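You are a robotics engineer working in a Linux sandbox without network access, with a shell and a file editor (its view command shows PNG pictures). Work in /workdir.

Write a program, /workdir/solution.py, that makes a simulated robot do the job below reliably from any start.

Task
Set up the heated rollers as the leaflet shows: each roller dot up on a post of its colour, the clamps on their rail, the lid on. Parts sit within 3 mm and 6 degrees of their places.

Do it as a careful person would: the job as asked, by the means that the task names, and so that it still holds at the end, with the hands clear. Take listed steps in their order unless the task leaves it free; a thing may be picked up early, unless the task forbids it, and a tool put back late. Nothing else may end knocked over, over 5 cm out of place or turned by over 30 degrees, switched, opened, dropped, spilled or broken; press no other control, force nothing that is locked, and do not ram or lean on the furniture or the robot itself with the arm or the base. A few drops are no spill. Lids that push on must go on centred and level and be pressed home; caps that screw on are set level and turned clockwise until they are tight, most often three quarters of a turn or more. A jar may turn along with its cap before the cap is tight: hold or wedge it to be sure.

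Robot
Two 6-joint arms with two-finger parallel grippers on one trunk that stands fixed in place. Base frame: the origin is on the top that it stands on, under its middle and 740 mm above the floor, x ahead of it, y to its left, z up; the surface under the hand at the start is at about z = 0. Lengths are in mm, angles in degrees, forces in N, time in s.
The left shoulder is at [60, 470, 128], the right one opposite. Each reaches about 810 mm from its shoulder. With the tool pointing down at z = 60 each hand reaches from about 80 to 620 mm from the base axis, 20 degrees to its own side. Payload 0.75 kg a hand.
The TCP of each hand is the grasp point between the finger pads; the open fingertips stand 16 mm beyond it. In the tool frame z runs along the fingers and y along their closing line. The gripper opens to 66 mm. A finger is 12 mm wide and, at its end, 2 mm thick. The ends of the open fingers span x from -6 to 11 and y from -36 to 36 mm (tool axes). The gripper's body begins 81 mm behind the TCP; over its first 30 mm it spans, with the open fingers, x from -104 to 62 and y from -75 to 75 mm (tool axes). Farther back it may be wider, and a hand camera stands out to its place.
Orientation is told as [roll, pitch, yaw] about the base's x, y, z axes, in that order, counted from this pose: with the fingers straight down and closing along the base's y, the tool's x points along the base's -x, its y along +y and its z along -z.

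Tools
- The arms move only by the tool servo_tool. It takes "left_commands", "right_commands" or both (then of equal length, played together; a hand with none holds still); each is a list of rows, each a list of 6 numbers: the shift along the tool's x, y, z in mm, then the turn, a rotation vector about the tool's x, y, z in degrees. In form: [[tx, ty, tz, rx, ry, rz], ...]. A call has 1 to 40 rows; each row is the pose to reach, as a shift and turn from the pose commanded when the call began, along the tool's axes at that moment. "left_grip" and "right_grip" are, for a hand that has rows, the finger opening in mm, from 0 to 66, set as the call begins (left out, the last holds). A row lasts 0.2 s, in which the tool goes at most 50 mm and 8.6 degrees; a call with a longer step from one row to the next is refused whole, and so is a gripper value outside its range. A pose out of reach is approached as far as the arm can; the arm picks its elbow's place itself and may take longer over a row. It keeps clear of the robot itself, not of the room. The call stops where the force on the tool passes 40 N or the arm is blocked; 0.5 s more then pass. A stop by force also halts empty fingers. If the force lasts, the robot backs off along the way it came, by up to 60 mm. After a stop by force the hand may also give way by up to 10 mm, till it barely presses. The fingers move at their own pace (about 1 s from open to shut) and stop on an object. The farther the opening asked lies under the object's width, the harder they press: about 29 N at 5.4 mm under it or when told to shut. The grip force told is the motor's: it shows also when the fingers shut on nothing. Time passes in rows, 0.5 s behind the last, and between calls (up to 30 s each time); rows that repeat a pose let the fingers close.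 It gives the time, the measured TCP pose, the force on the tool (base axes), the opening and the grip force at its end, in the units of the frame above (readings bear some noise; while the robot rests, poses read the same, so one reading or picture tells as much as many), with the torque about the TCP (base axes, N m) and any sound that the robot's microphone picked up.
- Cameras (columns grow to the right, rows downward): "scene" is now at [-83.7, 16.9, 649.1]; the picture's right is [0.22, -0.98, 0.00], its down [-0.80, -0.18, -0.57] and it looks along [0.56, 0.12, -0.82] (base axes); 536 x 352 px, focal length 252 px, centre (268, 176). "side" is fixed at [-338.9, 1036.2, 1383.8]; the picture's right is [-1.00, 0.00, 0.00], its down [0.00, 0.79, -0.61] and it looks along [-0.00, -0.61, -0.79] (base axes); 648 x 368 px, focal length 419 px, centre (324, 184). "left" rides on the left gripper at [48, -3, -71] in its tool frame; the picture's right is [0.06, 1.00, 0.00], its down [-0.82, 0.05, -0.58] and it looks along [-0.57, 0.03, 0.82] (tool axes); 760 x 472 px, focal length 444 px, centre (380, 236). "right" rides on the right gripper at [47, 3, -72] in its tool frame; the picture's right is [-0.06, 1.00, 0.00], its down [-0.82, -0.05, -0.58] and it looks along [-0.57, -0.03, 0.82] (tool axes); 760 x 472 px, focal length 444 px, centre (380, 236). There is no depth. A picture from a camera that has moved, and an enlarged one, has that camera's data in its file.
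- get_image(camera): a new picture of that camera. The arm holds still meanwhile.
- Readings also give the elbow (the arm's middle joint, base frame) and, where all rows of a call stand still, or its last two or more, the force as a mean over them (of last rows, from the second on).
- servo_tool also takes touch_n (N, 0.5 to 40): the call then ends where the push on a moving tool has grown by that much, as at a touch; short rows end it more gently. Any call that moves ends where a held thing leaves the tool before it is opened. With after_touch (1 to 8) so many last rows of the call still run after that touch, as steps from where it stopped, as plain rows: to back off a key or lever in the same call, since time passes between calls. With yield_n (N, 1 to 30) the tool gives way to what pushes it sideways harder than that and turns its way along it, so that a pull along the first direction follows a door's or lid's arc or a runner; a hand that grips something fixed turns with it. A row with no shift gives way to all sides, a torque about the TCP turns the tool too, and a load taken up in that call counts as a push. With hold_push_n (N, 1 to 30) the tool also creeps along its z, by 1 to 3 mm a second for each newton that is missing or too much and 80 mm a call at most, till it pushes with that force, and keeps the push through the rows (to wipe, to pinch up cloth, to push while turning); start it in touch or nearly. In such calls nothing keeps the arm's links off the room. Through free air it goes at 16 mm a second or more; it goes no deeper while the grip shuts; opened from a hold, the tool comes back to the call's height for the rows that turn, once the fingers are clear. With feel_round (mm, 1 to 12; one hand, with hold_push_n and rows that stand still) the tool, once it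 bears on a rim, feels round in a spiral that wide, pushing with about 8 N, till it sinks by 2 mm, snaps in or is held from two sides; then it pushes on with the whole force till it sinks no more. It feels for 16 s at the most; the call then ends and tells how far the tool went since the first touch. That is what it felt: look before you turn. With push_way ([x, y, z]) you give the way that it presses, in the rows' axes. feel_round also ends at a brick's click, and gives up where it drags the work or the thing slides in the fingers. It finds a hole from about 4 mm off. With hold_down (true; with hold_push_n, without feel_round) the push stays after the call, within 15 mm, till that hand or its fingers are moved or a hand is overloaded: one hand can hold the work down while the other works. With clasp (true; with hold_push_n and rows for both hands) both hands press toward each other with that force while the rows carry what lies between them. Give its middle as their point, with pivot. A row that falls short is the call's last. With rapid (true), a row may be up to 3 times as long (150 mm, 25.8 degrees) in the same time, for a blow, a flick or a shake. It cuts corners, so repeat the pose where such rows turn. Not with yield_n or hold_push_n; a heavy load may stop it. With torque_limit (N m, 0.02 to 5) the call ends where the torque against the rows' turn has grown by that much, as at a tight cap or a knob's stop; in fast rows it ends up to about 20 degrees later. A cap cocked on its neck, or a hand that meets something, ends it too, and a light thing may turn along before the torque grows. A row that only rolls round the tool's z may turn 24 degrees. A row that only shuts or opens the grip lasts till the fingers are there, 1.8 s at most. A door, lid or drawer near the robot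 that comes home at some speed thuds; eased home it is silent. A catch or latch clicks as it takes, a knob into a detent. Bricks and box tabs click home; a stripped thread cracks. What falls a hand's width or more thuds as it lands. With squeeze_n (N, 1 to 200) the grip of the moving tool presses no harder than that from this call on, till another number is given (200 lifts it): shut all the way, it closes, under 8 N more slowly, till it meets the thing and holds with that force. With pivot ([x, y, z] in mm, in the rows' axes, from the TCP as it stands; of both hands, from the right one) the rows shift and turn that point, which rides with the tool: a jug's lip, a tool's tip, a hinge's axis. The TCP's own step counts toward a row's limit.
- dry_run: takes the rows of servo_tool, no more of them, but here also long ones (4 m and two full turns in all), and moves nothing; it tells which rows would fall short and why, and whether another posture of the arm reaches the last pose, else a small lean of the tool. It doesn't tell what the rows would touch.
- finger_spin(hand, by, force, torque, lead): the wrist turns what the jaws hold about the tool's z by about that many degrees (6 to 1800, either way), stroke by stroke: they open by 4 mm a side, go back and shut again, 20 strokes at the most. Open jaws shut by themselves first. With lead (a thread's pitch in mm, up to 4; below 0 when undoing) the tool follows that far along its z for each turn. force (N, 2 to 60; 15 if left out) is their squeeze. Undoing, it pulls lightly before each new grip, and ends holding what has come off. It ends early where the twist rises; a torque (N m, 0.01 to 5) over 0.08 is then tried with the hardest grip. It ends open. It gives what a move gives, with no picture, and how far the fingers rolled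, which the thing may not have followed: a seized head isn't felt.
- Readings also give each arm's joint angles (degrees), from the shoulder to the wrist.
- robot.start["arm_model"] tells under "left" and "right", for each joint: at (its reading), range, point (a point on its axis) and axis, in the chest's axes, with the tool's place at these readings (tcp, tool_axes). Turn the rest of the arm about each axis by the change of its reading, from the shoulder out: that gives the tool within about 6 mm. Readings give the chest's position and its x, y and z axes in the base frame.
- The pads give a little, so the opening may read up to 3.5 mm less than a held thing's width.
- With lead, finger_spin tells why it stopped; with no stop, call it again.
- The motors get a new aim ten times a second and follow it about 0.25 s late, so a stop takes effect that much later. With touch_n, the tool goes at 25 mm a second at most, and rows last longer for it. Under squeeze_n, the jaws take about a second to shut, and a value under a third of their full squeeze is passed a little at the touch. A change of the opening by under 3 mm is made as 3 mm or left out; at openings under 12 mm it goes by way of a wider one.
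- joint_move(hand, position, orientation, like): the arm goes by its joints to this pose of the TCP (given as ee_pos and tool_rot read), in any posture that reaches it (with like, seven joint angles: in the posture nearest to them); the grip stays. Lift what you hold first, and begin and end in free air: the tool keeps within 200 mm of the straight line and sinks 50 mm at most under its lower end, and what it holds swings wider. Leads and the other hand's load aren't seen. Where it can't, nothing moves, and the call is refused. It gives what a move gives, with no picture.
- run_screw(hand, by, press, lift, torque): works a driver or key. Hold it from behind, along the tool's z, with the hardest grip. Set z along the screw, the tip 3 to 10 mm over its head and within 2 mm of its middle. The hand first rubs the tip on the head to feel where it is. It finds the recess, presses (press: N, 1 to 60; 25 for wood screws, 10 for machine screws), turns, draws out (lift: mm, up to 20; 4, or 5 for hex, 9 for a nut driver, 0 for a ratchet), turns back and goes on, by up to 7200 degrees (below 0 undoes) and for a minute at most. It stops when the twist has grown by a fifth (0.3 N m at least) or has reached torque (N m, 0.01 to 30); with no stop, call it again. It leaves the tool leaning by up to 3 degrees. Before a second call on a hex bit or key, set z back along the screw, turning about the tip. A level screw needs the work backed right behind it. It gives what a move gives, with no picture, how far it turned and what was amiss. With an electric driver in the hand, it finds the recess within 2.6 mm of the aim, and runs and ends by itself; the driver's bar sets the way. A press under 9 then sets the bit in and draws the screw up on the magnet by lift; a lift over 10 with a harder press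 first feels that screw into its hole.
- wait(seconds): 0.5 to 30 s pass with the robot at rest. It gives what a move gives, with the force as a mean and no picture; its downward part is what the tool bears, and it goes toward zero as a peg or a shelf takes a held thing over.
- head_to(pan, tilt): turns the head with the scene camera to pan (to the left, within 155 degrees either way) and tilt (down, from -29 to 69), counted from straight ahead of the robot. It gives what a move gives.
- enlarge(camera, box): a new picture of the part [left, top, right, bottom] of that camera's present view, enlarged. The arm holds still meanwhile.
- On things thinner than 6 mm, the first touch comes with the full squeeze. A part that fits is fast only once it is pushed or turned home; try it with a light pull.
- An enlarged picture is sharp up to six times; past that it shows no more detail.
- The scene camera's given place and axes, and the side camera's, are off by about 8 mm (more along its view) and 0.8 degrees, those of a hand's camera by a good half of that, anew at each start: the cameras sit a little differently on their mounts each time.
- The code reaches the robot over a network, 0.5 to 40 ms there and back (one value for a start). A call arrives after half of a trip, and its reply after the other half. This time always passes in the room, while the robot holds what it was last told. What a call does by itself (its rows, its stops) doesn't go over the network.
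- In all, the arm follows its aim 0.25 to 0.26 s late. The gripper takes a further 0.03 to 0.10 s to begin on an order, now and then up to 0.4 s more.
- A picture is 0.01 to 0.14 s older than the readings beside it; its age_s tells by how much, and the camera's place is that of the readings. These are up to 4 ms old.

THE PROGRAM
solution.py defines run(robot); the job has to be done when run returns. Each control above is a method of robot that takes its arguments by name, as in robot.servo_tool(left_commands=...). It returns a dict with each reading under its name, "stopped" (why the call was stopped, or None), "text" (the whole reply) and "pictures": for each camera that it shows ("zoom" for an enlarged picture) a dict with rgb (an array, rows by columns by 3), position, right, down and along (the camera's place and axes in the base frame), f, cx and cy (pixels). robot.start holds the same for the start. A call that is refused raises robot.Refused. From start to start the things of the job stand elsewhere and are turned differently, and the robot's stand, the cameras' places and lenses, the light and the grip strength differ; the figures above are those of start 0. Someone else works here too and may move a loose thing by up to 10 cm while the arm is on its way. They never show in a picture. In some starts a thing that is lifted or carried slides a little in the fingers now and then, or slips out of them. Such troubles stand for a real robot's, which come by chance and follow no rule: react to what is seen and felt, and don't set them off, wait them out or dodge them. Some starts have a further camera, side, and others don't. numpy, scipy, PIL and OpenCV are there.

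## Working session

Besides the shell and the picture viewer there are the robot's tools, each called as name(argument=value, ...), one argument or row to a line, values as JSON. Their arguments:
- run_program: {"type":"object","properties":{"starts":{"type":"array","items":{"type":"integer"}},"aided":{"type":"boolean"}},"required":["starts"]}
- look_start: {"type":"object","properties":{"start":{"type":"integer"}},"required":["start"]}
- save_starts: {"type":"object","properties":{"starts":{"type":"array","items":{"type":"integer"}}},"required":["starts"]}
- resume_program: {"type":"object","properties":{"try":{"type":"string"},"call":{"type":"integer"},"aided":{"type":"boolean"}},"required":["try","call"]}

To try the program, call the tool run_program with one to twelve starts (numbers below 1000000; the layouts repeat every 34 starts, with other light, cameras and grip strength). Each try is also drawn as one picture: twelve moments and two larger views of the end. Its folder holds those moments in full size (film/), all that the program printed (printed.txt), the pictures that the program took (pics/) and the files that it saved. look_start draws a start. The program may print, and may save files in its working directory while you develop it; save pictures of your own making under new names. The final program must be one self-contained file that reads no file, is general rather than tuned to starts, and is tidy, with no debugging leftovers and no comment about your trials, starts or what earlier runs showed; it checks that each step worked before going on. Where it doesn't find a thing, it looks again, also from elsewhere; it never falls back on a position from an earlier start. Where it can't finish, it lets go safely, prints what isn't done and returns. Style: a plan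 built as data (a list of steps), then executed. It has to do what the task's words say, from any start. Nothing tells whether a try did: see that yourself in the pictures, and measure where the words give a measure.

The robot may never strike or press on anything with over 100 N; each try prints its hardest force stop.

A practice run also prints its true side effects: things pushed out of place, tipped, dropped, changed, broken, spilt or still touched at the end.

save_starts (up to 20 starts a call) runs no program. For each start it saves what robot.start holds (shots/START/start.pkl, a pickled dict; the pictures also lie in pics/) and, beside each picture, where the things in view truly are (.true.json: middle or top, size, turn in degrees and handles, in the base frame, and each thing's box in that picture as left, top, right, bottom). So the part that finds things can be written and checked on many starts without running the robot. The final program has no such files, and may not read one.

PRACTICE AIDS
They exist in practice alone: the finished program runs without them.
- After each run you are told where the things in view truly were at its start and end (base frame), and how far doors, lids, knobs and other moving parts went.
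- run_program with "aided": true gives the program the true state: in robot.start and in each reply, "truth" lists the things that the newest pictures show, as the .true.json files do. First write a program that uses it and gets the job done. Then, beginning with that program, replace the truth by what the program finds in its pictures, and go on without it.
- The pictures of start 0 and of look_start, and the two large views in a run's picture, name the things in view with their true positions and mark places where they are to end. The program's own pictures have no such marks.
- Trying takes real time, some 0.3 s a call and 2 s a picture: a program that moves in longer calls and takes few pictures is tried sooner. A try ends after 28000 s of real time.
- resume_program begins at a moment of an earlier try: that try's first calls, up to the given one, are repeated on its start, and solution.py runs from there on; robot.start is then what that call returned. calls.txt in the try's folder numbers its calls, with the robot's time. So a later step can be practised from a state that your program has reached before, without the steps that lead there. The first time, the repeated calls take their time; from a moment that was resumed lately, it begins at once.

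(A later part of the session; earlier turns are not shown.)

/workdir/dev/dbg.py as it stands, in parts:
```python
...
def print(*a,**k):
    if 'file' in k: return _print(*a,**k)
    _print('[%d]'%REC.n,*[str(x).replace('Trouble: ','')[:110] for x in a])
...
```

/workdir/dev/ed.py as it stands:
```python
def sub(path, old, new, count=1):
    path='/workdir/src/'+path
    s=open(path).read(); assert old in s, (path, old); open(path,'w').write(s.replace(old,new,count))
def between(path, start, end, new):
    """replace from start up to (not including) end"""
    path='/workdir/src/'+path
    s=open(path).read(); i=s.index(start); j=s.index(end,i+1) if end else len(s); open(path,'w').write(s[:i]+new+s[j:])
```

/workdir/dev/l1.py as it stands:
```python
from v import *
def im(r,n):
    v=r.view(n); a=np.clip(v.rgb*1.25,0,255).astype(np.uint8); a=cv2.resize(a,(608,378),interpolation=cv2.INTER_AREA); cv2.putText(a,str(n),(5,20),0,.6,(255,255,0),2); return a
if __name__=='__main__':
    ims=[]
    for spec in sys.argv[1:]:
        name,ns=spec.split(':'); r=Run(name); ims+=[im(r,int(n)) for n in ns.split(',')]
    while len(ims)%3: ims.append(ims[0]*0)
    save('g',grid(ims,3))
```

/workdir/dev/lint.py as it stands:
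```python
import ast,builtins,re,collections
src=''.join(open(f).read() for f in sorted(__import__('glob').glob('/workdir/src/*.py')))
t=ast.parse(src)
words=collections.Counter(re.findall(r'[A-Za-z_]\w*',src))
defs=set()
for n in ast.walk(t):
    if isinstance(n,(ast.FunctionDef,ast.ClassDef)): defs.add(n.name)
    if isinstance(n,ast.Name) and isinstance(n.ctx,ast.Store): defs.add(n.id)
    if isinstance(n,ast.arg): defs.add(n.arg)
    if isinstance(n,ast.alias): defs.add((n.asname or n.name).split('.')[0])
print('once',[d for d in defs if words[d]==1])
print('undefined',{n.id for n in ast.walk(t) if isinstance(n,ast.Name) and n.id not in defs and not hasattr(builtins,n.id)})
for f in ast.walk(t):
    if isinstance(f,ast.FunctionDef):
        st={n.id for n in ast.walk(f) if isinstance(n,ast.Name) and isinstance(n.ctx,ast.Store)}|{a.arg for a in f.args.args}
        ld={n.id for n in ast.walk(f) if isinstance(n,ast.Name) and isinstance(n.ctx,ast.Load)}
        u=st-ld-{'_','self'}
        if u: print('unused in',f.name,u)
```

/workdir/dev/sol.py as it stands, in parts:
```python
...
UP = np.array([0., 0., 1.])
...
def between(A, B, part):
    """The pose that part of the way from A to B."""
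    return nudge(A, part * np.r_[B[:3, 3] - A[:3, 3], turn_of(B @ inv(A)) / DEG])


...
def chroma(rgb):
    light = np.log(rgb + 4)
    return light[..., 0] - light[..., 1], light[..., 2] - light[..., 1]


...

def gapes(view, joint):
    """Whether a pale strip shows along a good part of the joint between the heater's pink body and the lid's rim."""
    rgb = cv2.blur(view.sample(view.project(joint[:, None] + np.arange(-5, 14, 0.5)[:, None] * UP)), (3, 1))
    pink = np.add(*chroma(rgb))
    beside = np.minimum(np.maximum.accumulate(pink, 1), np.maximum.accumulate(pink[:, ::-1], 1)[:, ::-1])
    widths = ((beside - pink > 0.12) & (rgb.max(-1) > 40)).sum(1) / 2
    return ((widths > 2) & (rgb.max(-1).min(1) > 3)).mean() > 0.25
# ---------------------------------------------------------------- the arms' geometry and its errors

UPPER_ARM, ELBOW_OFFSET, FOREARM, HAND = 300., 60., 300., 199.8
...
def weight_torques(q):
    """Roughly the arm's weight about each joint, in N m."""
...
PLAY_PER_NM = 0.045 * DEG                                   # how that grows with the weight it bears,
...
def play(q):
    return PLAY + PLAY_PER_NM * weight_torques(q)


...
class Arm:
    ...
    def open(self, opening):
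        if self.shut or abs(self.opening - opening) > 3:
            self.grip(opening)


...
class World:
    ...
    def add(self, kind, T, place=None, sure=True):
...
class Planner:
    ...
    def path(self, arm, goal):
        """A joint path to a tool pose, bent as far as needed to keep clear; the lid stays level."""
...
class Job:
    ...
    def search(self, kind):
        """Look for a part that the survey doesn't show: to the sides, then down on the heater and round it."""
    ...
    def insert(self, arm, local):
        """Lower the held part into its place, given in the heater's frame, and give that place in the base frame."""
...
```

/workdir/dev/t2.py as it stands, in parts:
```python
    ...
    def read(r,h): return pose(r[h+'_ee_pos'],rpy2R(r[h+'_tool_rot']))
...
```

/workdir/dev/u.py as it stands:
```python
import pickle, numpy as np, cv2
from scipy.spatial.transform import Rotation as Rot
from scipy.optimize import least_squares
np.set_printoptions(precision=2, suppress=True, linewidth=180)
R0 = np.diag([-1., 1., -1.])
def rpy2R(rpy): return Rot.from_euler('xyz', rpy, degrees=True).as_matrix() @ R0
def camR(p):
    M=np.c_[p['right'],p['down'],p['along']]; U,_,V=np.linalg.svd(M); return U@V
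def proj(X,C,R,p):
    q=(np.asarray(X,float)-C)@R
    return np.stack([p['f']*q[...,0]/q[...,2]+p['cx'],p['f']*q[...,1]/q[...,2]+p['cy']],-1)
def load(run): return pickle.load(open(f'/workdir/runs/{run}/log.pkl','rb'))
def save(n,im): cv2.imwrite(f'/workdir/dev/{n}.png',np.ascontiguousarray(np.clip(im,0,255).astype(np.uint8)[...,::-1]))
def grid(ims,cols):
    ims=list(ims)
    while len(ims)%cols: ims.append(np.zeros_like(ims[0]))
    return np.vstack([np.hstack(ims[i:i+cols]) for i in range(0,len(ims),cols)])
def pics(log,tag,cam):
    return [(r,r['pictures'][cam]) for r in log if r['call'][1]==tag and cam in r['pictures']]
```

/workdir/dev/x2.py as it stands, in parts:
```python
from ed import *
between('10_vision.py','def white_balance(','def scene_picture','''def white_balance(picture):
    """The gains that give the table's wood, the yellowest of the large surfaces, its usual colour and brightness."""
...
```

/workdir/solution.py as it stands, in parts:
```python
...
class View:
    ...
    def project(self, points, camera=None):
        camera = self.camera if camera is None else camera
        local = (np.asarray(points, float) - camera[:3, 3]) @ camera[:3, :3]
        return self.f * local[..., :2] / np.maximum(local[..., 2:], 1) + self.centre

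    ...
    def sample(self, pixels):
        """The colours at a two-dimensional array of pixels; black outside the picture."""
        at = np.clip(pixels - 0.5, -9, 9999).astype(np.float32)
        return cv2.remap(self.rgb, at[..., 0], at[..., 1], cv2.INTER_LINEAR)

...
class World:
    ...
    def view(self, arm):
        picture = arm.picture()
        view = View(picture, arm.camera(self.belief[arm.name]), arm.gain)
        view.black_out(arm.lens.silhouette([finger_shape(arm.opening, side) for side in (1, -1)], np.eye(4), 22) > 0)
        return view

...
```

View /workdir/dev/g.png

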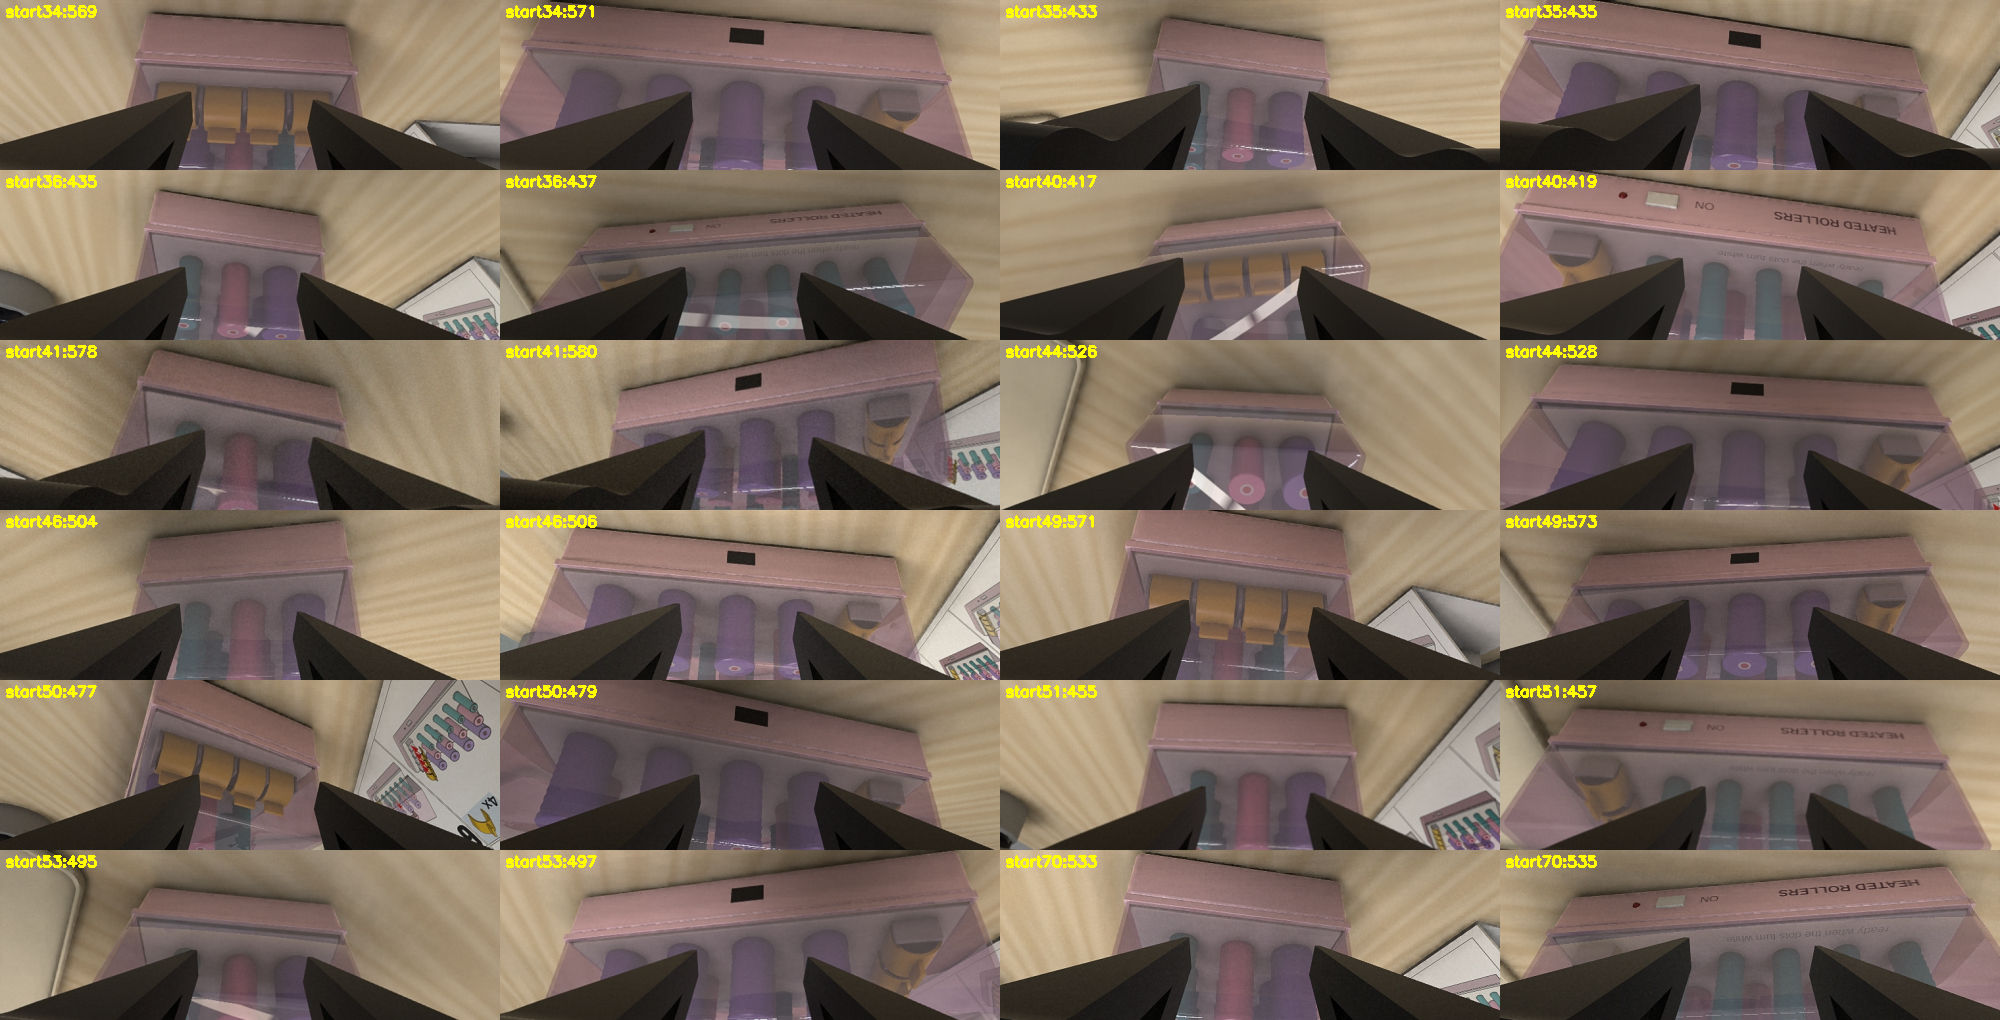

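```bash
cd /workdir/dev && cat > r5.py <<'E'
import re,glob,numpy as np
rows=[]
for f in sorted(glob.glob('/workdir/runs/0*/trace.txt')):
    for l in open(f):
        m=re.search(r'\[(\d+) .*GAPES (\w+) \[(.*?)\] depth ([\d.]+)',l)
        if m:
            w=np.array(m[3].split(),float); rows.append((f.split('/')[-2],int(m[1]),m[2],w,float(m[4])))
print(len(rows),'clean',sum((r[3]<=0).all() for r in rows),'max depth clean',max(r[4] for r in rows if (r[3]<=0).all()))
for r in rows:
    if (r[3]>0).any(): print(r[0],r[1],r[2],' '.join('%g'%x for x in r[3]),r[4])
E
python r5.py; python l1.py 029_start70:490,492
```

```text
96 clean 90 max depth clean 0.07
020_start0 612 False 0 0 0 0 0 0 0 0 0 0 0 0 0 0 0.5 0.05
021_start6 498 False 0 0 0.5 0 0 0 0 0 0 0 0 0 0 0 0 0.06
021_start8 491 False 1 0 0 0 0 0 1 1.5 0 0 0 0 0 0 0 0.08
025_start16 472 False 1 0 0 0 0 0 0 0 0 0 0 0 0 0 0 0.04
029_start70 490 False 4 3 2 2 2 2.5 1.5 1.5 0 0 0 0 0 0 0 0.12
029_start70 492 True 6.5 6.5 6.5 6 6 6.5 6.5 6.5 6.5 6.5 6.5 6 6.5 6.5 6.5 0.25
```

View /workdir/dev/g.png

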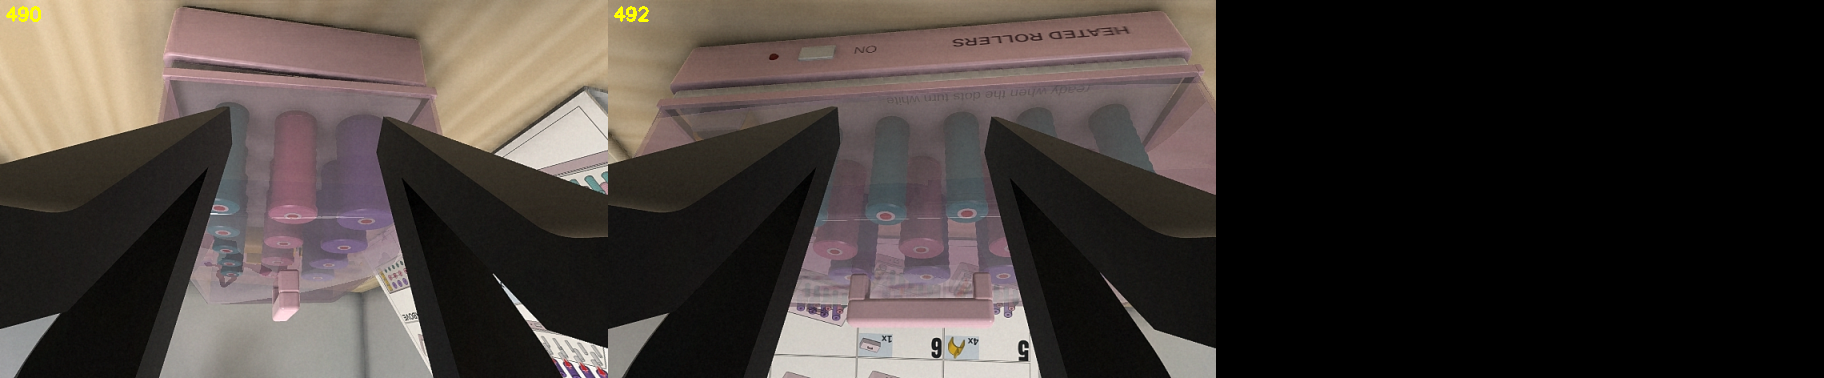

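```bash
cd /workdir/dev && nproc && cat > replay.py <<'E'
# replays a run with its own program and saves the strips that gapes() sees
import sys,glob,pickle,os,cv2,numpy as np
name=sys.argv[1]; d='/workdir/runs/'+name
log=pickle.load(open(d+'/log.pkl','rb'))[0]
files=[f for f in sorted(glob.glob(d+'/pics/*.png'),key=lambda f:int(f.split('/')[-1].split('_')[0])) if not f.split('/')[-1].startswith('000')]
class R:
    class Refused(Exception): pass
    start=pickle.load(open('/workdir/shots/%s/start.pkl'%name.split('start')[-1],'rb'))
    n=0; k=0
    def __getattr__(s,a):
        def f(**kw):
            nm,_,r=log[s.n]; assert nm==a,(s.n,nm,a); s.n+=1
            if r['pictures']:
                r=dict(r,pictures={c:dict(p,rgb=cv2.imread(files[s.k])[...,::-1].copy()) for c,p in r['pictures'].items()}); s.k+=1
            return r
        return f
src=open(d+'/solution.py').read().split('# ======== development wrapper')[0]
G={'__name__':'sol'}; import types; m=types.ModuleType('sol'); sys.modules['sol']=m; G=m.__dict__; exec(src,G)
old=G['gapes']; out=[]; robot=R()
def gapes(view,joint):
    out.append((name,robot.n,view.sample(view.project(joint[:,None]+np.arange(-12,22,0.5)[:,None]*G['UP'])))); return old(view,joint)
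G['gapes']=gapes; G['print']=lambda *a:None
try: G['run'](robot)
except AssertionError as e: print(name,'diverged',e)
os.makedirs('strips',exist_ok=True); pickle.dump(out,open(f'strips/{name}.pkl','wb')); print(name,len(out))
E
ls ../runs | grep -E '^02[569]' | OMP_NUM_THREADS=1 OPENBLAS_NUM_THREADS=1 timeout 560 xargs -P $(nproc) -n1 python replay.py 2>&1 | tr '\n' ';' | cut -c1-1500
```

```text
2
025_start12 2;025_start1 2;025_start14 2;025_start15 2;025_start16 2;025_start17 2;025_start19 diverged (234, 'servo_tool', 'get_image');025_start19 0;026_start36 0;025_start7 2;026_start37 2;026_start38 2;026_start39 2;026_start42 2;026_start43 2;026_start45 2;026_start47 2;
```

```bash
cd /workdir/dev && pkill -f replay.py; (echo 029_start70; ls ../runs | grep -E '^029' | grep -v start70) | OMP_NUM_THREADS=1 OPENBLAS_NUM_THREADS=1 timeout 570 xargs -P 2 -n1 python replay.py 2>&1 | tr '\n' ';' | cut -c1-1500
```

```text
029_start70 4;029_start34 2;029_start35 2;029_start36 2;029_start40 2;029_start44 2;029_start41 2;029_start46 2;029_start49 2;029_start50 2;029_start51 2;029_start53 2;
```

```bash
cd /workdir/dev && cat > r6.py <<'E'
from sol import *
from u import save,grid
import glob,pickle
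S=[s for f in sorted(glob.glob('strips/*.pkl')) for s in pickle.load(open(f,'rb'))]
def dip(a): return np.minimum(np.maximum.accumulate(a,1),np.maximum.accumulate(a[:,::-1],1)[:,::-1])-a
res=[];ims=[]
for name,n,strip in S:
    rgb=cv2.blur(strip[:,14:52],(3,1)); ok=rgb.max(-1).min(1)>3
    pale=dip(np.add(*chroma(rgb))); dark=dip(np.log(rgb.sum(-1)+12))
    w0=((pale>0.12)&(rgb.max(-1)>40)).sum(1)/2
    out=[np.percentile(w0*ok,75)]
    for t in (0.35,0.5,0.7):
        w=((pale>0.12)|(dark>t)).sum(1)/2; out.append(np.percentile(w*ok,75))
    res.append((out,name,n,ok.mean()))
    ims.append(cv2.resize(np.clip(strip*1.4,0,255).astype(np.uint8).transpose(1,0,2)[::-1],(120,136),interpolation=cv2.INTER_NEAREST))
for r in sorted(res,key=lambda r:-r[0][1])[:8]: print(np.round(r[0],1),r[1:])
print(len(res),'least visible',sorted(r[3] for r in res)[:4])
while len(ims)%15: ims.append(ims[0]*0)
save('g',grid([np.pad(i,((2,2),(2,2),(0,0))) for i in ims],15))
E
python r6.py
```

```text
[6.5 9.  7.5 6.5] ('029_start70', 492, np.float64(1.0))
[2.  5.  4.4 4. ] ('029_start70', 490, np.float64(1.0))
[0.  3.5 2.  0. ] ('029_start41', 578, np.float64(1.0))
[0.  3.4 0.  0. ] ('029_start44', 528, np.float64(1.0))
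[0.  2.9 0.  0. ] ('029_start49', 573, np.float64(1.0))
[0. 2. 0. 0.] ('029_start51', 457, np.float64(1.0))
[0.  1.5 0.  0. ] ('025_start17', 449, np.float64(1.0))
[0.  1.5 0.  0. ] ('025_start7', 589, np.float64(1.0))
54 least visible [np.float64(1.0), np.float64(1.0), np.float64(1.0), np.float64(1.0)]
```

View /workdir/dev/g.png

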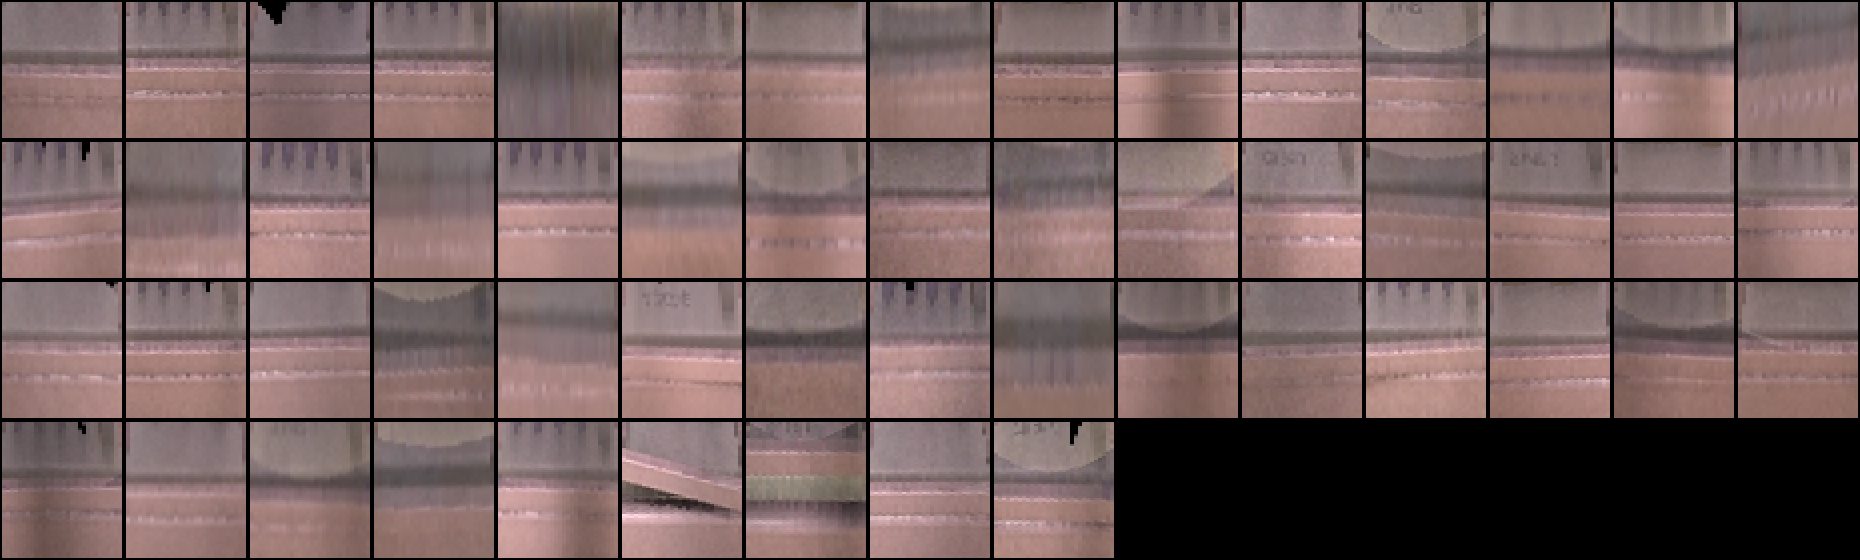

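```bash
cd /workdir && python - <<'E'
import sys; sys.path.insert(0,'dev')
from ed import *
between('10_vision.py','def gapes(',None,'''def gapes(view, joint):
    """Whether a pale or dark strip shows along a good part of the joint of the heater's pink body and the lid."""
    def dip(values):
        return np.minimum(np.maximum.accumulate(values, 1), np.maximum.accumulate(values[:, ::-1], 1)[:, ::-1]) - values

    rgb = cv2.blur(view.sample(view.project(joint[:, None] + np.arange(-5, 14, 0.5)[:, None] * UP)), (3, 1))
    widths = ((dip(np.add(*chroma(rgb))) > 0.12) | (dip(np.log(rgb.sum(-1) + 12)) > 0.7)).sum(1) / 2
    return ((widths > 1.5) & (rgb.max(-1).min(1) > 3)).mean() > 0.25
''')
sub('30_arm.py','PLAY + PLAY_PER_NM * weight_torques(q)','PLAY + PLAY_PER_NM * np.abs(weight_torques(q))')
E
./build.sh dev/dbg.py; python dev/lint.py; awk 'length>120 {print FILENAME": "FNR": "length}' src/*; cd dev; python - <<'E'
from sol import *
import glob,pickle
S=[s for f in sorted(glob.glob('strips/*.pkl')) for s in pickle.load(open(f,'rb'))]
def dip(a): return np.minimum(np.maximum.accumulate(a,1),np.maximum.accumulate(a[:,::-1],1)[:,::-1])-a
out=[]
for name,n,strip in S:
    rgb=cv2.blur(strip[:,14:52],(3,1))
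    widths = ((dip(np.add(*chroma(rgb))) > 0.12) | (dip(np.log(rgb.sum(-1) + 12)) > 0.7)).sum(1) / 2
    out.append((round(float((widths>1.5).mean()),2),name,n))
print(sorted(out)[::-1][:5])
E
```

```text
once ['__contains__', '__getitem__']
undefined {'trouble', 'refusal'}
[(1.0, '029_start70', 492), (0.67, '029_start70', 490), (0.03, '029_start34', 569), (0.0, '029_start70', 535), (0.0, '029_start70', 533)]
```

save_starts(
  starts=[68,69,71,72,73,74,75,76,77,78,80],
)

```text
shots/68: start.pkl, pics/000_scene.true.json, pics/000_right.true.json, pics/000_left.true.json, pics/000_side.true.json
shots/69: start.pkl, pics/000_scene.true.json, pics/000_right.true.json, pics/000_left.true.json, pics/000_side.true.json
shots/71: start.pkl, pics/000_scene.true.json, pics/000_right.true.json, pics/000_left.true.json, pics/000_side.true.json
shots/72: start.pkl, pics/000_scene.true.json, pics/000_right.true.json, pics/000_left.true.json, pics/000_side.true.json
shots/73: start.pkl, pics/000_scene.true.json, pics/000_right.true.json, pics/000_left.true.json, pics/000_side.true.json
shots/74: start.pkl, pics/000_scene.true.json, pics/000_right.true.json, pics/000_left.true.json, pics/000_side.true.json
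shots/75: start.pkl, pics/000_scene.true.json, pics/000_right.true.json, pics/000_left.true.json, pics/000_side.true.json
shots/76: start.pkl, pics/000_scene.true.json, pics/000_right.true.json, pics/000_left.true.json, pics/000_side.true.json
shots/77: start.pkl, pics/000_scene.true.json, pics/000_right.true.json, pics/000_left.true.json, pics/000_side.true.json
shots/78: start.pkl, pics/000_scene.true.json, pics/000_right.true.json, pics/000_left.true.json, pics/000_side.true.json
shots/80: start.pkl, pics/000_scene.true.json, pics/000_right.true.json, pics/000_left.true.json, pics/000_side.true.json
```

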